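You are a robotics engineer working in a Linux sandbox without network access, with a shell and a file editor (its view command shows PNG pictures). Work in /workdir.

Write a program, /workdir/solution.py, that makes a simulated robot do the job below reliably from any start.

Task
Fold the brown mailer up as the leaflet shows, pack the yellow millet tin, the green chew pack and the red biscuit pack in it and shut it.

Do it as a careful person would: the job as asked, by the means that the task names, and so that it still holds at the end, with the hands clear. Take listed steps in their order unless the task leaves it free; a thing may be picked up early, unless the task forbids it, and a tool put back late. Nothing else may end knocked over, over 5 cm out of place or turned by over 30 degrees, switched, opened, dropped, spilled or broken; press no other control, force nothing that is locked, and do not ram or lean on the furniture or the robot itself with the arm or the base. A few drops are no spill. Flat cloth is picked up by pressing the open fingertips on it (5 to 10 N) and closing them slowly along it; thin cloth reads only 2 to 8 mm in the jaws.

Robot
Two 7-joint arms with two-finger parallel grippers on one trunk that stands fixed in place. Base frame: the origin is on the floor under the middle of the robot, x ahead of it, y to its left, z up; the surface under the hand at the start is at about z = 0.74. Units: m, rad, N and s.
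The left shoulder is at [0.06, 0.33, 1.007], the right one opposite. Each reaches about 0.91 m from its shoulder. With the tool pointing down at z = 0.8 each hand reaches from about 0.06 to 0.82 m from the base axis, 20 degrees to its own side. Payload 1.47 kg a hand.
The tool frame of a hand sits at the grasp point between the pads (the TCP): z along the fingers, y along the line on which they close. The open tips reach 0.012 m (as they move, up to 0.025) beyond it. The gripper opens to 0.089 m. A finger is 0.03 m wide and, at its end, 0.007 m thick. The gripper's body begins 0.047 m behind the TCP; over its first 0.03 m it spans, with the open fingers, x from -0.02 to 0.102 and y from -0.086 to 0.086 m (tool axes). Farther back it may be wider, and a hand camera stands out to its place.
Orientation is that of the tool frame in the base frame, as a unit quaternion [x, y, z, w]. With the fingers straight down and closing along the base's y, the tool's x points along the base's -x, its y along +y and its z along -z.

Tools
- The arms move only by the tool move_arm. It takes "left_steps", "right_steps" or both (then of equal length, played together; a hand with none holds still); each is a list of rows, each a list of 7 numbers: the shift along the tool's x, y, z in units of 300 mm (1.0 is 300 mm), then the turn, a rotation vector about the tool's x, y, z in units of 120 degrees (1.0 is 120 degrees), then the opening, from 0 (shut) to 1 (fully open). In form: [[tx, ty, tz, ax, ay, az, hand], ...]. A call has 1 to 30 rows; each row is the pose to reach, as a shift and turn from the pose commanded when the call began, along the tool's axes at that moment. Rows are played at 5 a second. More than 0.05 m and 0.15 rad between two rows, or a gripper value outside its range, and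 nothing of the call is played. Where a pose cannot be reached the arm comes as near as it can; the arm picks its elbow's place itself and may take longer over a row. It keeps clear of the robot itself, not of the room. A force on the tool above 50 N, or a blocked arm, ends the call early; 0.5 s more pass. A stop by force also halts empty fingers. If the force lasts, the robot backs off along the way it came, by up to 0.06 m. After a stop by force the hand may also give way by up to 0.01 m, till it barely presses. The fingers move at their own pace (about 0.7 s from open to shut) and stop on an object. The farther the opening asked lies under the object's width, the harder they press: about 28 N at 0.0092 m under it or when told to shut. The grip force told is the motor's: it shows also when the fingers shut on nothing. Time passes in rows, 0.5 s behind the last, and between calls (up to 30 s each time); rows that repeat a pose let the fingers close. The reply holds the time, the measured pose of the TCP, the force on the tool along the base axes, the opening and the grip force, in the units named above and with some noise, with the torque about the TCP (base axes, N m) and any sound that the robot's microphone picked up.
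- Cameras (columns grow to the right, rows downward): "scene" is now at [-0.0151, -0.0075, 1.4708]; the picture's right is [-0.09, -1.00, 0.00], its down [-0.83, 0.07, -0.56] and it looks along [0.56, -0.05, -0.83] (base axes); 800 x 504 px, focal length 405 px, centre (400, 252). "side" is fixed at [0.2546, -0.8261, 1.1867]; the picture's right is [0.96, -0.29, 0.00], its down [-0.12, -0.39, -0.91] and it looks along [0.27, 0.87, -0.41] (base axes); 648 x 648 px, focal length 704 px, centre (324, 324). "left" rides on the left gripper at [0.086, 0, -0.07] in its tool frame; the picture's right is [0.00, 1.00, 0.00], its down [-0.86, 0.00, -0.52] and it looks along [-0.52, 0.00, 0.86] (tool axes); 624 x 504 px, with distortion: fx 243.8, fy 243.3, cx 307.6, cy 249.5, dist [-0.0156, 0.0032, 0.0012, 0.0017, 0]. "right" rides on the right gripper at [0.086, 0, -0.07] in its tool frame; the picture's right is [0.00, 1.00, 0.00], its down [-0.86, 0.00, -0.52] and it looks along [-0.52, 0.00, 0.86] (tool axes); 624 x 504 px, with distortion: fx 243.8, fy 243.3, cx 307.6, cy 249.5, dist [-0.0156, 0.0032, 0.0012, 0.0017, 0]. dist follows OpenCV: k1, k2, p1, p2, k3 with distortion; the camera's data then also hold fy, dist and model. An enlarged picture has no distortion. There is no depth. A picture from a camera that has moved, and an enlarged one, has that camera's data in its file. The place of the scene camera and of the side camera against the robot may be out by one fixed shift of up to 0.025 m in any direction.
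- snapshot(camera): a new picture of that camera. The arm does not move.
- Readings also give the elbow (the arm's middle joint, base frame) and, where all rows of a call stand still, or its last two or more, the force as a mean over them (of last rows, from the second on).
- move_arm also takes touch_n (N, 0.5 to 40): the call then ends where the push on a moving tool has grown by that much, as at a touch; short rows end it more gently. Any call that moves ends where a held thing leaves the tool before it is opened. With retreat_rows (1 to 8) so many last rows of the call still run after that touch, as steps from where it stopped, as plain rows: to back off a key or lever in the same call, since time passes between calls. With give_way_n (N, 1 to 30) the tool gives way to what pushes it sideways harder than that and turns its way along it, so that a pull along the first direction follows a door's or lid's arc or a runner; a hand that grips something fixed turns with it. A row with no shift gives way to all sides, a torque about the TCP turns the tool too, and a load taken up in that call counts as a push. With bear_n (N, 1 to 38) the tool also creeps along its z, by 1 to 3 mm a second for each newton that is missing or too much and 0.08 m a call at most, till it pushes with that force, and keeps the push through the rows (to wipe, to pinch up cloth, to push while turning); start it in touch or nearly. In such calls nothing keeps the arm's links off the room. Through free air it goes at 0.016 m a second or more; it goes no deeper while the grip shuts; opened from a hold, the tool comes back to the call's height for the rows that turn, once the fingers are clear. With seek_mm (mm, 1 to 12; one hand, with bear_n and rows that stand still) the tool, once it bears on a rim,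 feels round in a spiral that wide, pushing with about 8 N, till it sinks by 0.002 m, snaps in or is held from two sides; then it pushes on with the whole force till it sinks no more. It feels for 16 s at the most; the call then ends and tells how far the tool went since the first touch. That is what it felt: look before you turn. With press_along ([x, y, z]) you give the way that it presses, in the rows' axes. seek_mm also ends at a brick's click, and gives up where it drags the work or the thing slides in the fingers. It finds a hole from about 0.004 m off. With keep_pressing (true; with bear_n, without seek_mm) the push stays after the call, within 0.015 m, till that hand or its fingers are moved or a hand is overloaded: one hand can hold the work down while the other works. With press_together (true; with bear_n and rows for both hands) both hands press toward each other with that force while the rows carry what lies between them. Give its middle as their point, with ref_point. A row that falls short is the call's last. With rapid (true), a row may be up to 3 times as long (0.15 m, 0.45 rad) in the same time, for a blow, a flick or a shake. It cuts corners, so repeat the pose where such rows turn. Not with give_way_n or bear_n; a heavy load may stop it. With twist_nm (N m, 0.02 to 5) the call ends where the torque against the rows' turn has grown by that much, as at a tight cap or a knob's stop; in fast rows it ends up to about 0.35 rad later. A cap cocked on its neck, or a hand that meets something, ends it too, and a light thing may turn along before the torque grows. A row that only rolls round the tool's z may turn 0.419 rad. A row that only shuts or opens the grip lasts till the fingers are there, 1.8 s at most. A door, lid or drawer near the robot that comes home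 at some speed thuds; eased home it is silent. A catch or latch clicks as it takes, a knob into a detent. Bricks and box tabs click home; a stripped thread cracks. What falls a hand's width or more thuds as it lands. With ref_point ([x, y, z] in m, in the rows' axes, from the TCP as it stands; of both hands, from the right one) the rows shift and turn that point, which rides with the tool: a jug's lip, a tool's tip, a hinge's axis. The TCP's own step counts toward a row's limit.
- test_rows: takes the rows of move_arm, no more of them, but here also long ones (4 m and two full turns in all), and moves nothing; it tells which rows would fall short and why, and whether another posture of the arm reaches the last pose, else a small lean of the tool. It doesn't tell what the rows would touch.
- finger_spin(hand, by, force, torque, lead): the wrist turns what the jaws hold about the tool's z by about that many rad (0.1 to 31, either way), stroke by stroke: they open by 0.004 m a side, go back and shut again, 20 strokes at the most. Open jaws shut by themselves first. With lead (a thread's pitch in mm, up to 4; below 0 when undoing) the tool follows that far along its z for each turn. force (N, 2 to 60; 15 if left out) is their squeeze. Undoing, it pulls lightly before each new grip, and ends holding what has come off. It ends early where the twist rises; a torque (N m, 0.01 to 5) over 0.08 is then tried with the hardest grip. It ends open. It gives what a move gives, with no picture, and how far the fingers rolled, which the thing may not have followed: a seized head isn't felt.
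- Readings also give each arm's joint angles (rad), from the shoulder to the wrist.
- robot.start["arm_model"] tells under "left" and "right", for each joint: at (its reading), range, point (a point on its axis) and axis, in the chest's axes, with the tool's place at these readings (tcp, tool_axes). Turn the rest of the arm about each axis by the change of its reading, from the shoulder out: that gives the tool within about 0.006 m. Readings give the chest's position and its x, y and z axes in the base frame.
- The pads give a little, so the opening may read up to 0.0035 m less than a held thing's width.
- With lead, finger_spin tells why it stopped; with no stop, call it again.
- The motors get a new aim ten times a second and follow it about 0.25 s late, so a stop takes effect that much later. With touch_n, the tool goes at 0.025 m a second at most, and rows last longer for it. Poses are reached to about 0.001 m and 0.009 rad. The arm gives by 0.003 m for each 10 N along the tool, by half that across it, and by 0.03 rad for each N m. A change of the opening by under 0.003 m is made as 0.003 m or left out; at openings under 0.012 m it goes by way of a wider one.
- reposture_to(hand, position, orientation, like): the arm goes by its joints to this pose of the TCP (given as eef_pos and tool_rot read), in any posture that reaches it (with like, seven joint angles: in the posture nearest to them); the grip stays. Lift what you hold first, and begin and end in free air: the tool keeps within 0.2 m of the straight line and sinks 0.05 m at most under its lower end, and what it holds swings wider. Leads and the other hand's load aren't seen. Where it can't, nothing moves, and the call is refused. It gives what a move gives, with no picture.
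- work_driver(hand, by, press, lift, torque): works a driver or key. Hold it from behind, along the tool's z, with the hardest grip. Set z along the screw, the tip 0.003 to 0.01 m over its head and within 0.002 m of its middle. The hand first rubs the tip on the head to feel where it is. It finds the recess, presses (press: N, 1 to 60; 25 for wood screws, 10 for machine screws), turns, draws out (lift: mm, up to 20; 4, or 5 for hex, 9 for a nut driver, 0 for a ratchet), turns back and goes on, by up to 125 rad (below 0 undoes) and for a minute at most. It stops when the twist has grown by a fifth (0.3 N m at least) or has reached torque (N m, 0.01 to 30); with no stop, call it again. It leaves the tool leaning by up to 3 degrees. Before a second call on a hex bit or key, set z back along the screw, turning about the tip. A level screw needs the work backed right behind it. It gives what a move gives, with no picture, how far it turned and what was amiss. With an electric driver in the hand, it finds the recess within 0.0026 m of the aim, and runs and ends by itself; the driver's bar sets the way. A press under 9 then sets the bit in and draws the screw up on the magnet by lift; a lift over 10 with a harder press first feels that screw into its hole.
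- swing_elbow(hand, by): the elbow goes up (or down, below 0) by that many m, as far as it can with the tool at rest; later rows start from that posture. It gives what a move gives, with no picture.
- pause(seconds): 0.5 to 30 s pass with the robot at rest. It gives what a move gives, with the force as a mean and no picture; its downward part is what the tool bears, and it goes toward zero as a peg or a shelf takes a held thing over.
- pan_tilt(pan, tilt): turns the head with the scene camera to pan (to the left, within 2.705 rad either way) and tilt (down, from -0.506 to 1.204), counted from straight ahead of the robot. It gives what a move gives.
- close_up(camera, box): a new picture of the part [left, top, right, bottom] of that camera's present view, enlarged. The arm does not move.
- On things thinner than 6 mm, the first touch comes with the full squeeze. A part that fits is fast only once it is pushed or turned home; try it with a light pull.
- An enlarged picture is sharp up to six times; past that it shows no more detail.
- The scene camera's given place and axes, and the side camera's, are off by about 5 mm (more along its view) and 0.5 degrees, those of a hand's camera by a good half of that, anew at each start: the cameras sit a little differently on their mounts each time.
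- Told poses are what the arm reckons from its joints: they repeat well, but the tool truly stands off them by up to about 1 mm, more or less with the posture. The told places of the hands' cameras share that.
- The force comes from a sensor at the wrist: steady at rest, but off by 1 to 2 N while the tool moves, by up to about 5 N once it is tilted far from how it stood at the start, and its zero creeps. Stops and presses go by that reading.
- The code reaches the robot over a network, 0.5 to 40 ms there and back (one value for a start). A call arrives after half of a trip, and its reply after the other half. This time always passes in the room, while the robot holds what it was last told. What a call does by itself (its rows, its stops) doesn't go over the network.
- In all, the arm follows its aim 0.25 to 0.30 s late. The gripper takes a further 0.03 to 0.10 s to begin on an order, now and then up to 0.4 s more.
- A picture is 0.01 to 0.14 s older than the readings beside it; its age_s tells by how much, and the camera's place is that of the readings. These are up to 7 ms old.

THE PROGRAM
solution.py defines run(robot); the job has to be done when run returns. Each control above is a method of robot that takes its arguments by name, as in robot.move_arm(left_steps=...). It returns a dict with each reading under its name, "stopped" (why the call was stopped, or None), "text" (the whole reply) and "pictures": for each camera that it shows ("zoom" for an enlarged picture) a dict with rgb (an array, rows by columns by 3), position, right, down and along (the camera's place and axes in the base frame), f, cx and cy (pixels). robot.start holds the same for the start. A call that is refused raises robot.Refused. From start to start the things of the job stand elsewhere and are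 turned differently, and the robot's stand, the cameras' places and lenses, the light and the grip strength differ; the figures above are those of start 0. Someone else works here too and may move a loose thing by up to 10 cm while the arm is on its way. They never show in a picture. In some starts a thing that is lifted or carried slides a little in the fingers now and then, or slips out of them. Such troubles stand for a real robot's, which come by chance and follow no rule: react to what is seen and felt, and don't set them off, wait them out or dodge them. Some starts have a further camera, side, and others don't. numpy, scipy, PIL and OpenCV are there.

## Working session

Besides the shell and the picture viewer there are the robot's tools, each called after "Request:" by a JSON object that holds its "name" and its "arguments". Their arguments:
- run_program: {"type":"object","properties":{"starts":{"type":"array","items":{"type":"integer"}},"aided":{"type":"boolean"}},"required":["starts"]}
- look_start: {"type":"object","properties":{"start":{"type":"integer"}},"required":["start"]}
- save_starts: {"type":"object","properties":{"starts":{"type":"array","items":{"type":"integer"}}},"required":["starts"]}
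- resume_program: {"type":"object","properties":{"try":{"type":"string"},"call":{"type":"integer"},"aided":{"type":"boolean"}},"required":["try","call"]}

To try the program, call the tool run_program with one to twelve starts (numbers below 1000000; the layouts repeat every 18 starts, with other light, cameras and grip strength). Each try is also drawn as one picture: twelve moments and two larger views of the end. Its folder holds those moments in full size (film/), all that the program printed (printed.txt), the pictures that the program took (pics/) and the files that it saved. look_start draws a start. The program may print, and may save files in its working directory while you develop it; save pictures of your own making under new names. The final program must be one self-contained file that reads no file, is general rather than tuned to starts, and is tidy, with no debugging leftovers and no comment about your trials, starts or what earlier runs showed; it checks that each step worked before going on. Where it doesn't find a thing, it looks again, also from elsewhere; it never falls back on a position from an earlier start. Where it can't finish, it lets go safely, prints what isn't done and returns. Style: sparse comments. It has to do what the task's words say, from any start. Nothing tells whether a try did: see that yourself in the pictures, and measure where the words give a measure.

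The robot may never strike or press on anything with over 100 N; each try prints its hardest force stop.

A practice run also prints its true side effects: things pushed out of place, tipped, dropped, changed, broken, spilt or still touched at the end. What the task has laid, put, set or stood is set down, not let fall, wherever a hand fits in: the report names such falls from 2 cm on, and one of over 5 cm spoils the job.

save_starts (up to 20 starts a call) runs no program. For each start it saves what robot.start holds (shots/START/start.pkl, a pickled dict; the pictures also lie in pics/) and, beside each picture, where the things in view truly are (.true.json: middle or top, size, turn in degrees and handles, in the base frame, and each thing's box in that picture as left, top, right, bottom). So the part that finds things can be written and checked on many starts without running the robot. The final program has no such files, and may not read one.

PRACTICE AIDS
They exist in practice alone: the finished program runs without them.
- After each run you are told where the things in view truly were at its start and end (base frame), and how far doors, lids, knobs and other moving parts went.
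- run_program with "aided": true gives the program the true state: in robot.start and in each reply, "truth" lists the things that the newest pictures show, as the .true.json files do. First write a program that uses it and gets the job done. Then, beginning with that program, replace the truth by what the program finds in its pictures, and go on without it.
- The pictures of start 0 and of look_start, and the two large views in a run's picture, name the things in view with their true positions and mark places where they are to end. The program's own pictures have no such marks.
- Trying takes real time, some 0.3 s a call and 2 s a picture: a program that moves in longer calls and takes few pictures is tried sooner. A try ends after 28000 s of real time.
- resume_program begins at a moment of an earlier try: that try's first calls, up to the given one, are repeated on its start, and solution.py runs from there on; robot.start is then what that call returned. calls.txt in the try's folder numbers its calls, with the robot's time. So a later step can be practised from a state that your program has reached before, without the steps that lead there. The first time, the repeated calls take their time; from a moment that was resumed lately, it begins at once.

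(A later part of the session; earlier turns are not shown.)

```bash
cd /workdir; cat src/10_head.py src/20_motion.py src/30_blank.py
```

```text
"""Fold the roll-end mailer, pack the three goods in it and shut it.

Lengths are mm and angles degrees. The mailer's frame has its origin on the table under the middle
of the floor panel, x to the right as seen from the front wall, y toward the lid and z up.
"""
import cv2
import numpy as np
from scipy.spatial.transform import Rotation

RIGHT, LEFT = 1, -1
NAME = {RIGHT: "right", LEFT: "left"}
TABLE = 740.0
SPAN = 88.9
HALF = 1.45
FINGER = 5.5


class Failed(Exception):
    pass


def cos(a):
    return np.cos(np.radians(a))


def sin(a):
    return np.sin(np.radians(a))


def wrap(a):
    return (a + 180.0) % 360.0 - 180.0


def turn(axis, a):
    return Rotation.from_rotvec(np.radians(a) * np.asarray(axis, float)).as_matrix()


def rz(a):
    return turn((0, 0, 1), a)


def vec(*v):
    return np.array(v, float)


# A pose is [x, y, z of the point between the fingertips, heading of the hand camera (not wrapped),
# lean of the hand toward x, lean toward y, opening].
def attitude(cam, lean_x=0.0, lean_y=0.0):
    return turn((-lean_y, lean_x, 0), 1.0) @ rz(cam) @ np.diag([1.0, -1.0, -1.0])


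def tip_reach(opening):
    return np.sqrt(55.0 ** 2 - (opening / 2 - 9.0) ** 2) - 29.9


def pose(at, cam, lean=(0, 0), opening=0.0, point=(0, 0, 0)):
    """The pose that puts a point of the tool, given from between the fingertips, at a place."""
    return vec(*(vec(*at) - attitude(cam, *lean) @ vec(*point)), cam, *lean, opening)


def against(point, normal, cam, lean=(0, 0), opening=0.0, finger=0):
    """The pose in which the fingertips, or the one on that side of the tool's y, just touch a face."""
    x, y, z = vec(*normal) @ attitude(cam, *lean)
    middle = finger * (opening + FINGER) / 2
    stand = max(max(15.0 * abs(x) - (s * opening / 2 - middle) * y,
                    15.0 * abs(x) - (s * (opening / 2 + FINGER) - middle) * y,
                    8.0 * abs(x) - (s * (opening / 2 + 13.0) - middle) * y + 10.0 * z)
                for s in ([finger] if finger else [-1, 1]))
    return pose(vec(*point) + stand * vec(*normal), cam, lean, opening, (0, middle, 0))


def moved(p, dx=0.0, dy=0.0, dz=0.0, opening=None):
    q = p + vec(dx, dy, dz, 0, 0, 0, 0)
    q[6] = p[6] if opening is None else opening
    return q


class Frame:
    """A frame on the table. With side LEFT it is mirrored, so that one plan serves both ends."""

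    def __init__(self, x=0.0, y=0.0, yaw=-90.0, side=RIGHT):
        self.origin, self.yaw, self.side = vec(x, y, TABLE), -90.0 + wrap(yaw + 90.0), side
        self.axes = rz(yaw) @ np.diag([side, 1.0, 1.0])

    def of(self, side):
        return Frame(*self.origin[:2], self.yaw, side)

    def heading(self, cam):
        return cam if self.side == RIGHT else -180.0 - cam

    def to_base(self, p):
        lean = self.axes[:2, :2] @ p[4:6]
        return vec(*(self.origin + self.axes @ p[:3]), self.heading(p[3]) + self.yaw, *lean, p[6])

    def from_base(self, p):
        lean = self.axes[:2, :2].T @ p[4:6]
        return vec(*self.local(p[:3]), self.heading(p[3] - self.yaw), *lean, p[6])

    def local(self, points):
        return (np.asarray(points) - self.origin) @ self.axes

    def world(self, points):
        return np.asarray(points) @ self.axes.T + self.origin


class Hand:
    def __init__(self, rig, side):
        self.rig, self.side, self.name = rig, side, NAME[side]
        self.aim = vec(0, 0, 0, -180, 0, 0, 0)
        self.aim = self.measured()
        self.zero = np.zeros(3)

    def read(self, key):
        return np.array(self.rig.reply[f"{self.name}_{key}"], float)

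    def width(self):
        return 1000.0 * float(self.read("width"))

    def measured(self):
        axes = Rotation.from_quat(self.read("tool_rot")).as_matrix()
        back = -axes[:, 2]
        tilt = np.degrees(np.arctan2(np.hypot(*back[:2]), back[2]))
        lean = back[:2] / max(np.hypot(*back[:2]), 1e-9) * tilt
        x = turn((-lean[1], lean[0], 0), -1.0) @ axes[:, 0]
        cam = self.aim[3] + wrap(np.degrees(np.arctan2(x[1], x[0])) - self.aim[3])
        tip = 1000.0 * self.read("eef_pos") - back * tip_reach(self.width())
        return vec(*tip, cam, *lean, self.width())

    def tare(self):
        self.zero = self.read("ft_force")

    def force(self, frame):
        return (self.read("ft_force") - self.zero) @ frame.axes

    def at(self, frame):
        return frame.from_base(self.aim)

    def felt(self, frame):
        return frame.from_base(self.measured())

    def go(self, frame, *poses, step=30.0, settle=0, **options):
        return self.rig.move(frame, {self: poses}, step, settle, **options)

    def unwind(self, frame, goal):
        """Go to a pose in free air by the joints, ending with the elbow up."""
        goal = frame.to_base(moved(goal, opening=self.aim[6]))
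        place, axes = self.rig.tcp(goal)
        roll = np.radians(-247.0 - Frame(side=self.side).from_base(goal)[3])
        self.rig.reply = self.rig.robot.reposture_to(
            hand=self.name, position=(place / 1000).tolist(), orientation=Rotation.from_matrix(axes).as_quat().tolist(),
            like=[0.82, -0.37, -0.51, 2.28, -0.19, 1.19, float(roll)])
        self.aim = goal

    def bear(self, frame, force, rounds=8):
        """Shift the aim until what the hand touches pushes back with this force."""
        for _ in range(rounds):
            excess = self.force(frame) - force
            if np.abs(excess).max() < 1.0 + 0.04 * np.linalg.norm(force):
                break
            self.go(frame, moved(self.at(frame), *np.clip(0.45 * excess, -8, 8)), step=4, settle=1)


class Rig:
    def __init__(self, robot):
        self.robot, self.reply = robot, robot.start
        self.hands = {side: Hand(self, side) for side in (RIGHT, LEFT)}

    @staticmethod
    def tcp(p):
        axes = attitude(*p[3:6])
        return p[:3] - axes[:, 2] * tip_reach(p[6]), axes

    def move(self, frame, plans, step=30.0, settle=0, **options):
        """Lead hands through lists of poses of equal length. False if the call was stopped."""
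        hands = list(plans)
        last = [h.aim for h in hands]
        path = []
        for goals in zip(*(plans[h] for h in hands)):
            goals = [frame.to_base(g) for g in goals]
            need = max(max(np.linalg.norm((g - p)[:3]) / step, np.abs((g - p)[3:6]).sum() / 7.5,
                           abs((g - p)[6]) / 25.0) for g, p in zip(goals, last))
            n = max(1, int(np.ceil(need - 1e-6)))
            path += [[p + (g - p) * (k + 1) / n for g, p in zip(goals, last)] for k in range(n)]
            last = goals
        path += [last] * settle
        for start in range(0, len(path), 30):
            if not self.play(hands, path[start:start + 30], options):
                return False
        return True

    def play(self, hands, path, options):
        steps = {}
        for i, hand in enumerate(hands):
            place, axes = self.tcp(hand.aim)
            rows = []
            for p in (row[i] for row in path):
                to, rot = self.tcp(p)
                spin = Rotation.from_matrix(axes.T @ rot).as_rotvec(degrees=True)
                rows.append([*((to - place) @ axes / 300.0), *(spin / 120.0), np.clip(p[6] / SPAN, 0, 1)])
            steps[f"{hand.name}_steps"] = np.array(rows).tolist()
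        self.reply = self.robot.move_arm(**steps, **options)
        for hand, p in zip(hands, path[-1]):
            hand.aim = p
        whole = not self.reply["stopped"] and "out of reach" not in self.reply["text"]
        if not whole:
            for hand in self.hands.values() if self.reply["stopped"] else hands:
                hand.aim = hand.measured()
        return whole


def blank_panels():
    """name: (parent, point on the hinge, direction away from the hinge, outline), lying flat."""
    def both(half):
        return half + [(-x, y) for x, y in reversed(half)]

    ear = [(95, 59.5), (145, 59.5), (148, 62.5), (148, 106), (123, 118.5), (95, 120)]
    wing = [(87.4, 124.5), (98, 126), (110, 131.5), (123, 141), (135, 155), (145, 170), (145, 206), (87.4, 226)]
    notch = [(11, -122.3), (9.5, -116.8), (5.5, -112.8), (0.1, -111.3)]
    flap = [(83, 232), (83, 270), (81.3, 278.4), (76.6, 285.6), (69.4, 290.3), (61, 292)]
    panels = {
        "floor": (None, (0, 0), (0, 0), both([(98.3, -56.3), (98.3, 56.3)])),
        "front": ("floor", (0, -56.3), (0, -1), both([(96.3, -56.3), (96.3, -122.3)] + notch)),
        "back": ("floor", (0, 56.3), (0, 1), both([(96.3, 56.3), (96.3, 122.8)])),
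        "lid": ("back", (0, 122.8), (0, 1), both([(88, 122.8), (88, 232)])),
        "flap": ("lid", (0, 232), (0, 1), both(flap)),
    }
    for s in (RIGHT, LEFT):
        for name, parent, hinge, outline in (
                ("front ear", "front", 95, [(x, -y) for x, y in ear]),
                ("back ear", "back", 95, ear),
                ("wing", "lid", 87.4, wing),
                ("outer", "floor", 98.3, [(98.3, -57.8), (164.4, -57.8), (164.4, 57.8), (98.3, 57.8)]),
                ("top", ("outer", s), 164.4, [(164.4, -54.3), (171, -54.3), (171, 54.3), (164.4, 54.3)]),
                ("inner", ("top", s), 171, [(171, -54.3), (236, -51.5), (236, 51.5), (171, 54.3)])):
            panels[name, s] = (parent, (s * hinge, 0), (s, 0), [(s * x, y) for x, y in outline])
    return panels


PANELS = blank_panels()


def placements(angles):
    """Rotation and shift that take each panel from the flat blank to its place at these fold angles."""
    out = {}
    for name, (parent, hinge, away, _) in PANELS.items():
        rot, shift = out.get(parent, (np.eye(3), np.zeros(3)))
        fold = turn((away[1], -away[0], 0), angles.get(name, 0.0))
        pivot = vec(*hinge, HALF)
        out[name] = rot @ fold, shift + rot @ (pivot - fold @ pivot)
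    return out



class Crease:
    """A hinge seen end-on: a panel that lay along `away` folds toward `toward`."""

    def __init__(self, point, away, toward=(0, 0, 1)):
        self.point, self.away, self.toward = vec(*point), vec(*away), vec(*toward)

    def along(self, a):
        return self.away * cos(a) + self.toward * sin(a)

    def outward(self, a):
        return self.along(a - 90.0)

    def at(self, a, r, off=0.0):
        return self.point + r * self.along(a) + off * self.outward(a)

    def push(self, a, r, cam, lean=(0, 0), off=0.0):
        return against(self.at(a, r, HALF + off), self.outward(a), cam, lean)
```

```bash
cd /workdir; cat src/60_fold.py dev/harness.py dev/t1.py dev/t2.py; cat mk.sh out.sh
```

```text
UP = vec(0, 0, 1)
PARK = (250, 0, 230)


class Folder:
    """Steps are planned for the right hand, in a frame that is mirrored for the left one."""

    def __init__(self, rig):
        self.rig, self.frame = rig, None

    def end(self, side):
        return self.rig.hands[side], self.frame.of(side)

    def park(self, side, cam=None):
        hand, home = self.rig.hands[side], Frame(450, 0, side=side)
        p = hand.at(home)
        goal = pose(PARK, np.clip(p[3], -360, -120) if cam is None else cam, opening=p[6])
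        hand.go(home, moved(p, dz=max(0, 170 - p[2])), pose(PARK, np.clip(p[3], -360, -120), opening=p[6]))
        hand.unwind(home, goal)

    def reach(self, side, goal, height=170.0):
        """Come to a pose from above, having turned the wrist well off to the hand's own side."""
        hand, f = self.end(side)
        if abs(goal[3] - hand.at(f)[3]) > 45:
            self.park(side, goal[3])
        p = hand.at(f)
        hand.go(f, moved(p, dz=max(0, height - p[2])), moved(goal, dz=max(0, height - goal[2])), goal, settle=2)
        hand.tare()

    def hold(self, side, x, y, force=18.0, lean=(28, 0), cam=-360, opening=0.0, z=2 * HALF, height=170.0):
        hand, f = self.end(side)
        spot = against((x, y, z), UP, cam, lean, opening)
        self.reach(side, moved(spot, dz=12), height)
        hand.go(f, moved(spot, dz=-2), step=5, settle=1)
        hand.bear(f, force * UP)

    def let_go(self, side):
        hand, f = self.end(side)
        hand.go(f, moved(hand.felt(f), dz=1), moved(hand.felt(f), dz=15), step=5)

    def engage(self, hand, f, out, preload, table):
        """Creep against a cut edge until it pushes back, with the tip kept on the table if it stands there."""
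        for _ in range(14):
            force = hand.force(f)
            lack = preload + 0.8 * table - force @ out
            if abs(lack) < 0.8:
                return True
            sink = np.clip(0.4 * (force[2] - 2.5), -1.5, 1.0) - 0.2 * lack / preload if table else 0.0
            hand.go(f, moved(hand.at(f), *(sink * UP - np.clip(0.5 * lack, -2, 2) * out)), step=1, settle=1)
        return False

    def carry(self, hand, f, crease, radius, angles, preload):
        """Lead the engaged edge round its crease. Returns the last angle at which it was still felt."""
        held = angles[0]
        for a0, a1 in zip(angles, angles[1:]):
            start = moved(hand.at(f), *-crease.at(a0, radius))
            hand.go(f, *(moved(start, *crease.at(a, radius - 0.3)) for a in np.linspace(a0, a1, 5)[1:]), step=10, settle=1)
            force = hand.force(f)
            self.dev.say(f'carry {a1:.0f} rad={force @ crease.along(a1):.1f} tan={force @ crease.outward(a1):.1f}', a1 > 60)
            if np.linalg.norm(force) < 0.5:
                break
            held = a1
            lack = preload * np.interp(a1, (30, 60), (1.0, 0.4)) - force @ crease.along(a1)
            hand.go(f, moved(hand.at(f), *-np.clip(0.4 * lack, -2, 1.5) * crease.along(a1)))
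        return held

    def ease_off(self, hand, f, crease, radius, a0, a1):
        start = moved(hand.at(f), *-crease.at(a0, radius))
        way = [moved(start, *crease.at(a, radius)) for a in np.linspace(a0, a1, 6)[1:]]
        hand.go(f, *way, moved(way[-1], *20 * crease.along(min(a1, 30))), step=12)

    def pry(self, side, crease, radius, cam, preload, top, slant=0.0):
        """Raise a flat panel with the back of a finger. Friction on the cut edge lifts it just far
        enough to leave it standing off the table; then the finger takes it from lower down."""
        hand, f = self.end(side)
        out = rz(slant) @ crease.away
        self.reach(side, pose(crease.at(0, radius + 10) + FINGER * out + 12 * UP, cam))
        spot = pose(crease.at(0, radius + 4) + FINGER * out - (HALF + 2) * UP, cam)
        hand.go(f, moved(spot, dz=12), spot, step=4, settle=2)
        print(self.engage(hand, f, out, preload, True), hand.force(f), hand.felt(f))
        start = moved(hand.at(f), *-crease.at(0, radius))
        hand.go(f, *(moved(start, *crease.at(a, radius - 0.05 * a)) for a in np.arange(2.5, 38, 2.5)), settle=1)
        self.dev.say('stage 1')
        self.ease_off(hand, f, crease, radius, 37.5, 10)
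        self.dev.say('rest')
        hand.go(f, pose(crease.at(0, radius + 18) + FINGER * out + 2 * UP, cam), step=8, settle=2)
        hand.tare()
        hand.go(f, pose(crease.at(0, radius + 7) + FINGER * out + 2 * UP, cam), step=4, settle=1)
        print(self.engage(hand, f, out, 3.0, False), hand.force(f), hand.felt(f))
        self.dev.say('engaged')
        self.carry(hand, f, crease, radius, [9] + [a for a in (17, 27, 38, 50, 65, 80) if a < top - 5] + [top], 4.0)
        self.ease_off(hand, f, crease, radius, top, 0.645 * (top - 17.5))

    def lift_front(self, side):
        hand, f = self.end(side)
        crease = Crease((50, -56.3, HALF), (0, -1, 0))
        self.reach(side, pose((50, -150, 15), -270, (0, -12)))
        hand.go(f, pose((50, -146, -8), -270, (0, -12)), pose((50, -139, -8), -270, (0, -12)), step=8, settle=2)
        print(self.engage(hand, f, crease.away, 5.5, False), hand.force(f), hand.felt(f))
        self.carry(hand, f, crease, 66, (0, 8, 16, 26, 38, 52, 70), 5.5)

    def overfold(self, side, sense, top):
        """Push the front (sense -1) or back wall well past upright, so that it springs back to upright."""
        hand, f = self.end(side)

        def finger(a, x=55.0, r=56.0, off=0.0):
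            crease = Crease((x, sense * 56.3, HALF), (0, sense, 0))
            lean = np.interp(a, (110, 122, 147), (0, 15, 5)) if sense > 0 else np.interp(a, (80, 120), (-12, 0))
            if sense < 0:
                return crease.push(a, r, -270, (0, lean))
            return pose(crease.at(a, r, HALF + off) + FINGER * crease.away, -360, (8, lean))

        far = (128, 148) if sense > 0 else (50, 56)
        if sense > 0:
            self.reach(side, finger(36, far[0], far[1] + 25), 0)
            hand.go(f, finger(36, *far), step=10)
        self.dev.say('at wall')
        hand.go(f, *(finger(a, *far) for a in np.linspace(36 if sense > 0 else 72, 122, 18)), step=12, settle=1)
        self.dev.say('122')
        hand.go(f, finger(124, 55, far[1] - 3), finger(126), step=10, settle=1)
        self.dev.say('126')
        for a in (135, 141, top):
            hand.go(f, finger(a), step=4, settle=1)
            self.dev.say(f'over {a}')
        self.dev.shot('over')
        hand.go(f, finger(135), finger(122), finger(120, 55, far[1] - 3), finger(118, *far),
                *(finger(a, *far) for a in np.linspace(110, 72, 6)), finger(72, far[0], far[1] + 30), step=12)
        self.dev.say('free')

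    def fold_ear(self, side, sense, wall, top):
        hand, f = self.end(side)
        crease = Crease((95, sense * (56.3 + 36 * cos(wall)), HALF + 36 * sin(wall)), (1, 0, 0),
                        (0, -sense * sin(wall), cos(wall)))

        def finger(a, r=38.0):
            return crease.push(a, r, -270, (55, -sense * np.interp(a, (60, 150), (0, 12))))

        self.reach(side, moved(finger(-30), 60, 0, 15))
        hand.go(f, finger(-30), step=15)
        self.dev.say('at ear')
        for a0, a1 in ((-30, 90), (90, top)):
            hand.go(f, *(finger(a) for a in np.linspace(a0, a1, 12)), step=8, settle=1)
            self.dev.say(f'ear {a1}')
        hand.go(f, *(finger(a) for a in np.linspace(top, 80, 8)), moved(finger(80), 50, 0, 35), step=10)
        self.dev.say('free')

    def roll(self, side):
        """Stand the outer wall up, turn the inner wall over it with one finger while the other backs it, and pinch."""
        hand, f = self.end(side)
        outer = Crease((98.3, 0, HALF), (1, 0, 0))
        top, inner = Crease((98.3, 0, 67.55), (0, 0, 1), (-1, 0, 0)), Crease((91.7, 0, 67.55), (0, 0, 1), (-1, 0, 0))

        def finger(crease, a, r, out, opening):
            return against(crease.at(a, r, HALF), crease.outward(a), -270, (out, -24), opening, -1)

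        def backed(a):
            out, opening = np.interp(a, (90, 170), (20, 0)), 50.0
            for _ in range(4):
                p = finger(inner, a, 46, out, opening)
                opening += 100.2 - (p[:3] + attitude(*p[3:6]) @ vec(0, opening / 2, 0))[0]
            return p

        wide = backed(90)[6]
        self.reach(side, finger(outer, 30, 165, 25, wide), 0)
        hand.go(f, *(finger(outer, a, np.interp(a, (30, 80), (130, 119)), np.interp(a, (50, 90), (25, 20)), wide)
                     for a in np.linspace(30, 90, 10)), step=12, settle=1)
        self.dev.say('outer up'); self.dev.shot('outer up', 'scene', at=(60 * side, 0, 50), half=170)
        for a0, a1 in ((0, 45), (45, 90)):
            hand.go(f, *(finger(top, a, 52.6, 20, wide) for a in np.linspace(a0, a1, 6)), step=8, settle=1)
            self.dev.say(f'roll {a1}')
        self.dev.shot('roll 90', 'scene', at=(60 * side, 0, 50), half=170)
        for a0, a1 in ((90, 115), (115, 140), (140, 160), (160, 172)):
            hand.go(f, *(backed(a) for a in np.linspace(a0, a1, 6)), step=5, settle=1)
            self.dev.say(f'roll {a1} w={hand.width():.1f} g={hand.read("finger_force")}')
        self.dev.shot('roll 172', 'scene', at=(60 * side, 0, 50), half=170)
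        p = backed(180)
        hand.go(f, p, moved(p, opening=0), settle=3)
        self.dev.say(f'pinch w={hand.width():.1f}')
        hand.go(f, moved(p, opening=30), settle=2)
        self.dev.say('open')
        hand.go(f, moved(p, 0, -30, 70, opening=30))
        self.dev.say('free'); self.dev.shot('rolled', 'scene', at=(60 * side, 0, 50), half=170)

import pickle, time as _time
np.set_printoptions(precision=1, suppress=True, linewidth=220)
_TN={'front wall':'front','back wall':'back','lid':'lid','tuck flap':'flap'}
for _s,_n in NAME.items():
    for _a,_b in (('front ear','front ear'),('back ear','back ear'),('lid wing','wing'),('outer wall','outer'),('wall top','top'),('inner wall','inner')):
        _TN[f'{_n} {_a}']=(_b,_s)
def short(k): return k if isinstance(k,str) else NAME[k[1]][0].upper()+k[0].replace(' ear','E').replace('front','f').replace('back','b')
class Spy:
    """wraps the robot: keeps the truth, logs odd replies"""
    def __init__(s,robot):
        s._r=robot; s.start=robot.start; s.Refused=robot.Refused; s.th={}; s.ang={}; s.fresh=set(); s.calls=0; s.note(robot.start); s.pics=[]; s.cams={}
    def note(s,r):
        if 'truth' in r:
            s.fresh=set()
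            for t in r['truth']:
                s.th[t['name']]=t
                if 'now' in t: k=_TN[t['name'][13:]]; s.ang[k]=t['now']; s.fresh.add(k)
    def __getattr__(s,name):
        f=getattr(s._r,name)
        def call(*a,**k):
            r=f(*a,**k); s.calls+=1; s.note(r)
            if name in('move_arm','pause','reposture_to','swing_elbow'):
                ex=[l for l in r['text'].split('\n') if not l.startswith(('stops so','time','left_','right_','left joints','right joints','chest','head','truth'))]
                if ex: print(f'  >>#{s.calls}',' | '.join(ex)[:260])
            for n,p in r.get('pictures',{}).items():
                if n in('scene','side'): s.cams[n]=p
            return r
        return call
    def frame(s):
        m=s.th['brown mailer']; A=[[0,0]]; B=[m['centre'][:2]]
        for n,t in s.th.items():
            k=_TN.get(n[13:])
            if k in s.fresh and (k in('front','back') or k[0]=='outer'): A.append(PANELS[k][1]); B.append(t['pivot'][:2])
        A=np.array(A,float); B=np.array(B)*1000; a=A-A.mean(0); b=B-B.mean(0)
        yaw=m['yaw']
        if len(A)>2:
            y2=np.degrees(np.arctan2((a[:,0]*b[:,1]-a[:,1]*b[:,0]).sum(),(a*b).sum())); yaw+=np.clip(wrap(y2-yaw),-0.45,0.45)
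        return Frame(*(B.mean(0)-rz(yaw)[:2,:2]@A.mean(0)),yaw)
class Dev:
    def __init__(s,job): s.j=job; s.spy=job.rig.robot
    def say(s,tag='',near=True):
        j=s.j; f=j.frame; spy=s.spy; t=spy.frame(); m=spy.th['brown mailer']
        out=f"#{spy.calls} {tag} d{f.local(t.origin)[:2]}/{wrap(t.yaw-f.yaw):.1f}"+(f" tilt{m['tilt']}" if m.get('tilt') else '')
        out+=' '+' '.join(f"{short(k)}{'' if k in spy.fresh else '~'}={v:.0f}" for k,v in spy.ang.items() if abs(v)>1.5)
        for h in j.rig.hands.values():
            F=h.force(f)
            if np.abs(F).max()>0.8: out+=f" F{h.name[0]}{F}"
        if near:
            ps={h.name:h.measured() for h in j.rig.hands.values()}; qs={h.name:h.read('joint angles') for h in j.rig.hands.values()}
            hh=hand_hand(ps['left'],ps['right']); aa,low=arm_arm(qs,ps)
            if hh[0]<25: out+=f" !hh{hh[0]:.0f}{hh[1]}"
            if aa<25: out+=f" !aa{aa:.0f}"
            if low<25: out+=f" !low{low:.0f}"
            for n,p in ps.items():
                if abs(qs[n][6])>2.9: out+=f" !q7{n[0]}{qs[n][6]:.1f}"
                c={k:v for k,v in hand_card(p,t,spy.ang).items() if v<8 and k[0]!='tip'}
                if c: out+=f" !{n[0]}:"+','.join(f"{k[0]}-{short(k[1])}{v:.0f}" for k,v in c.items())
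                z=min((v[:,2].min()-740,k) for k,v in cloud(p).items() if k!='tip')
                if z[0]<15: out+=f" !{n[0]}z{z[0]:.0f}{z[1]}"
        print(out)
    def q(s):
        print('   ',' '.join(h.name[0]+str(np.round(h.read('joint angles'),2).tolist()) for h in s.j.rig.hands.values()))
    def shot(s,tag='',cam='side',at=(0,30,70),half=260):
        spy=s.spy; c=spy.cams.get(cam) or spy.start['pictures'].get(cam)
        if c is None: c=spy.snapshot(camera=cam)['pictures'][cam]
        v=s.j.frame.world(at)/1000-np.array(c['position']); z=v@c['along']
        u=c['cx']+c['f']*(v@c['right'])/z; w=c['cy']+c['f']*(v@c['down'])/z; d=c['f']*half/1000/z
        H,W=c['rgb'].shape[:2]; e=d*H/W
        r=spy.close_up(camera=cam,box=[int(max(0,u-d)),int(max(0,w-e)),int(min(W,u+d)),int(min(H,w+e))])
        im=r['pictures']['zoom']['rgb']; im=cv2.resize(im,(int(im.shape[1]*420/im.shape[0]),420),interpolation=cv2.INTER_AREA)
        im=((im/255.)**0.8*255).astype('u1'); cv2.putText(im,f'{spy.calls} {tag}',(4,16),0,0.55,(255,255,0),2); spy.pics.append(im)
        rows=[[]]
        for p in spy.pics[-12:]:
            if sum(q.shape[1] for q in rows[-1])+p.shape[1]>1760: rows.append([])
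            rows[-1].append(p)
        W=max(sum(q.shape[1] for q in r) for r in rows)
        cv2.imwrite('shots.png',np.vstack([np.pad(np.hstack(r),((0,0),(0,W-sum(q.shape[1] for q in r)),(0,0))) for r in rows])[...,::-1])

def start(robot,cams=None):
    spy=Spy(robot); j=Folder(Rig(spy)); j.frame=Frame(450,0)
    for h in j.rig.hands.values():
        q=h.read('joint angles'); own=Frame(side=h.side); p=own.from_base(h.aim)
        p[3]=(-235-np.degrees(q[6]))+wrap(p[3]+235+np.degrees(q[6])); h.aim=own.to_base(p)
    if 'brown mailer' not in spy.th: spy.snapshot(camera='scene')
    j.frame=spy.frame(); j.dev=Dev(j); return j,spy
def slide(j,side,dy):
    hand,f=j.end(side); j.hold(side,0,-3,force=6,height=0); hand.go(f,moved(hand.at(f),0,dy*1.2),step=6,settle=1); j.let_go(side); j.frame=j.rig.robot.frame()
def run(robot):
    j,spy=start(robot); d=j.dev
    j.hold(LEFT,0,-3,height=0); d.say('hold'); j.frame=spy.frame()
    j.pry(RIGHT,Crease((120,56.3,HALF),(0,1,0)),158.4,-379,6,100,-19); d.say('back up')
    j.let_go(LEFT); j.hold(LEFT,185,0,force=20,opening=88,lean=(25,0)); d.say('hold'); j.frame=spy.frame()
    j.overfold(RIGHT,1,150)
    j.park(RIGHT,-270); j.let_go(LEFT); j.hold(LEFT,0,-3,force=6); j.let_go(LEFT); slide(j,LEFT,80); d.say('CHECK walls'); d.shot('walls')
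    for s in (RIGHT,LEFT):
        j.hold(-s,20,-3,force=14); j.frame=spy.frame()
        j.fold_ear(s,-1,spy.ang['front'],165); j.fold_ear(s,1,spy.ang['back'],165)
        j.park(s,-360); j.let_go(-s); j.park(-s,-270); spy.snapshot(camera='scene'); d.say('CHECK ears'); d.shot('ears',at=(0,0,50),half=200)
def run(robot):
    j,spy=start(robot); d=j.dev; s=LEFT
    j.hold(-s,10,-8,lean=(25,-5)); d.say('hold'); j.frame=spy.frame()
    j.pry(s,Crease((98.3,0,HALF),(1,0,0)),138,-270,5.5,80); d.say('side up')
    j.frame=spy.frame()
    j.roll(s)
    j.park(s); j.let_go(-s); j.park(-s); d.say('end'); d.shot('end',at=(0,0,50),half=170)
#!/bin/bash
cd /workdir
if [ -n "$1" ]; then cat src/*.py dev/model.py dev/harness.py "$@" > solution.py; else cat src/*.py > solution.py; fi
python3 -m py_compile solution.py && wc -l solution.py
#!/bin/bash
# the part of the last run's print that the tool's reply cut off
f=$(ls -d /workdir/runs/* | tail -1)/printed.txt; n=$(wc -c < $f); head -c $(( n > 2900 ? n - 2900 : 0 )) $f | cut -c1-${1:-200}
```

Request:
{"name": "resume_program", "arguments": {"try": "023_start0", "call": 172, "aided": true}}

```text
start 0: the program ran to its end; ended at 429 s after 58 calls; force stops 1, the hardest at 58 N; side effects: none; picture: runs/024_start0/film.png
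truly, at the start (base frame, m): brown mailer middle [0.453, -0.07, 0.741], turned -69.0 degrees; yellow millet tin middle [0.6, 0.274, 0.748], turned 97.0 degrees; brown mailer inside top [0.457, -0.068, 0.743], turned -69.0 degrees; green chew pack middle [0.386, -0.354, 0.748], turned 30.0 degrees; red biscuit pack middle [0.571, -0.404, 0.748], turned -151.0 degrees; brown mailer left wall top middle [0.393, 0.087, 0.741], turned to 0.0 degrees (shut 90.0, open 0.0); brown mailer left inner wall middle [0.38, 0.12, 0.741], turned to 0.0 degrees (shut 90.0, open 0.0); brown mailer left outer wall middle [0.406, 0.053, 0.741], turned to -0.0 degrees (shut 90.0, open 0.0); brown mailer right front ear middle [0.414, -0.213, 0.741], turned to -0.0 degrees (shut 90.0, open 0.0); brown mailer left front ear middle [0.328, 0.011, 0.741], turned to -0.0 degrees (shut 90.0, open 0.0); brown mailer left back ear middle [0.493, 0.074, 0.741], turned to 0.0 degrees (shut 90.0, open 0.0); brown mailer right outer wall middle [0.501, -0.192, 0.741], turned to -0.0 degrees (shut 90.0, open 0.0); brown mailer right wall top middle [0.514, -0.226, 0.741], turned to 0.0 degrees (shut 90.0, open 0.0); brown mailer right inner wall middle [0.527, -0.26, 0.741], turned to 0.0 degrees (shut 90.0, open 0.0); brown mailer front wall middle [0.37, -0.102, 0.741], turned to 0.0 degrees (shut 90.0, open 0.0); brown mailer left lid wing middle [0.579, 0.098, 0.741], turned to 0.0 degrees (shut 90.0, open 0.0)
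truly, at the end (base frame, m): brown mailer middle [0.474, -0.01, 0.741], turned -84.0 degrees; yellow millet tin middle [0.6, 0.274, 0.748], turned 97.0 degrees; brown mailer inside top [0.478, -0.01, 0.743], turned -84.0 degrees; green chew pack middle [0.386, -0.354, 0.748], turned 30.0 degrees; red biscuit pack middle [0.571, -0.404, 0.748], turned -151.0 degrees; brown mailer left lid wing middle [0.572, 0.112, 0.85], turned to 1.0 degrees (shut 90.0, open 0.0); brown mailer right lid wing middle [0.582, -0.107, 0.856], turned to 33.7 degrees (shut 90.0, open 0.0); brown mailer right front ear middle [0.439, -0.115, 0.78], turned to 78.4 degrees (shut 90.0, open 0.0); brown mailer right inner wall middle [0.495, -0.213, 0.742], turned to -0.1 degrees (shut 90.0, open 0.0); brown mailer left inner wall middle [0.453, 0.192, 0.742], turned to -0.2 degrees (shut 90.0, open 0.0); brown mailer right wall top middle [0.492, -0.177, 0.742], turned to 0.2 degrees (shut 90.0, open 0.0); brown mailer left back ear middle [0.514, 0.101, 0.78], turned to 62.9 degrees (shut 90.0, open 0.0); brown mailer left wall top middle [0.457, 0.157, 0.742], turned to -0.3 degrees (shut 90.0, open 0.0); brown mailer right back ear middle [0.534, -0.107, 0.781], turned to 73.5 degrees (shut 90.0, open 0.0); brown mailer left front ear middle [0.419, 0.082, 0.78], turned to 82.9 degrees (shut 90.0, open 0.0); brown mailer right outer wall middle [0.488, -0.141, 0.742], turned to 0.0 degrees (shut 90.0, open 0.0)
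truly, parts that move: brown mailer left wall top turns from 90 (shut) to 0 (open) degrees: 0 at the start, -0.6 to 0.3 on the way, -0.3 at the end; brown mailer left inner wall turns from 90 (shut) to 0 (open) degrees: 0 at the start, -0.2 to 0.7 on the way, -0.2 at the end; brown mailer left outer wall turns from 90 (shut) to 0 (open) degrees: -0 at the start, -0 to 0.3 on the way, 0.2 at the end; brown mailer right front ear turns from 90 (shut) to 0 (open) degrees: -0 at the start, -1.5 to 151.5 on the way, 78.4 at the end; brown mailer left front ear turns from 90 (shut) to 0 (open) degrees: -0 at the start, -1.5 to 159.2 on the way, 82.9 at the end; brown mailer left back ear turns from 90 (shut) to 0 (open) degrees: 0 at the start, -8.2 to 150.7 on the way, 62.9 at the end; brown mailer right outer wall turns from 90 (shut) to 0 (open) degrees: -0 at the start, -0 to 0.1 on the way, 0 at the end; brown mailer right wall top turns from 90 (shut) to 0 (open) degrees: 0 at the start, 0 to 0.3 on the way, 0.2 at the end
#7 hold d[-0.2  1.5]/-0.4 Rwing=34 RfE=78 RbE=74 LfE=83 LbE=78 front=61 back=64 Fr[ 0.4 -1.1 17.2]
True [ 5.7 -0.   3.8] [ 241.2    0.    -0.1 -270.2   -0.2   -0.     0. ]
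#16 stage 1 d[0. 0.]/0.0 Rwing~=34 RfE=78 RbE=74 LfE=83 LbE=78 front=61 back=64 Fr[ 0.3 -0.8 17. ]
#17 rest d[0. 0.]/0.0 Rwing~=34 RfE=78 RbE=74 LfE=83 LbE=78 front=61 back=64 Fr[ 0.6 -1.  17.1]
False [ 0.2 -0.5 -0.2] [ 228.3   -0.     3.1 -269.9   -0.     0.1    0. ]
#33 engaged d[0. 0.]/0.0 Rwing~=34 RfE=78 RbE=74 LfE=83 LbE=78 front=61 back=64 Fr[ 0.4 -0.7 16.7]
#34 carry 17 rad=0.3 tan=0.1 d[0. 0.]/0.0 Rwing~=34 RfE=78 RbE=74 LfE=83 LbE=78 front=61 back=64 Fr[ 0.3 -0.6 16.7]
  >>#35 stopped in row 11 (left hand): the force on the tool passed its limit at 58 N (the readings are from after the stop); the commanded pose is now the measured one
#35 side up d[-0.6  0.9]/0.3 Rwing~=34 RfE=78 RbE=74 LfE=83 LbE=78 front=61 back=64 Fr[-0.  -0.5  2.2] Fl[-1.6 -1.7  4.3]
#37 outer up d[ 0.2 -0.5]/-0.0 Rwing~=34 RfE=78 RbE=74 LfE=83 LbE=78 front=61 back=64 Fr[-0.6  0.1  2.9]
#40 roll 45 d[ 0.2 -0.5]/-0.0 Rwing~=34 RfE=78 RbE=74 LfE=83 LbE=78 front=61 back=64 Fr[-0.5  0.1  2.9]
#41 roll 90 d[ 0.2 -0.5]/-0.0 Rwing~=34 RfE=78 RbE=74 LfE=83 LbE=78 front=61 back=64 Fr[-0.4  0.1  3.1]
#43 roll 115 w=52.4 g=0.1 d[ 0.2 -0.5]/-0.0 Rwing~=34 RfE=78 RbE=74 LfE=83 LbE=78 front=61 back=64 Fr[-0.6  0.1  3. ] !hh22link
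#44 roll 140 w=41.0 g=0.5 d[ 0.2 -1.5]/0.7 Rwing~=34 RfE=78 RbE=74 LfE=82 LbE=76 front=67 back=64 Fr[-0.2 -1.1  3.6] Fl[-0.5  2.5  3. ] !l:link-LfE6
#45 roll 160 w=27.7 g=0.9 d[ 0.5 -2.9]/2.0 Rwing~=34 RfE=78 RbE=74 LfE=82 LbE=73 front=67 back=64 Fr[-0.1 -1.3  3.4] Fl[-0.6  2.6  3. ] !l:link-LfE4
#46 roll 172 w=16.7 g=0.4 d[ 0.3 -3.3]/2.5 Rwing~=34 RfE=78 RbE=74 LfE=84 LbE=73 front=67 back=64 Fr[-0.2 -1.4  3.6] Fl[-0.5  3.4  4.7] !l:link-LfE4
#48 pinch w=0.0 d[ 0.2 -4.3]/2.9 Rwing~=34 RfE=78 RbE=74 LfE=89 LbE=73 front=67 back=64 Fr[-0.6 -1.1  3.4] Fl[-0.3  2.7  5.2] !l:link-LfE3
#49 open d[ 0.2 -4.3]/2.9 Rwing~=34 RfE=78 RbE=74 LfE=83 LbE=63 front=67 back=64 Fr[-0.5 -1.   3.4] !l:body-LfE7
#50 free d[ 0.  -4.1]/3.0 Rwing~=34 RfE=78 RbE=74 LfE=83 LbE=63 front=67 back=64 Fr[-0.9 -0.2  2.7]
#56 end d[-0.  -3.9]/3.1 Rwing=34 RfE=78 RbE=74 LfE=83 LbE=63 front~=67 back~=64
```

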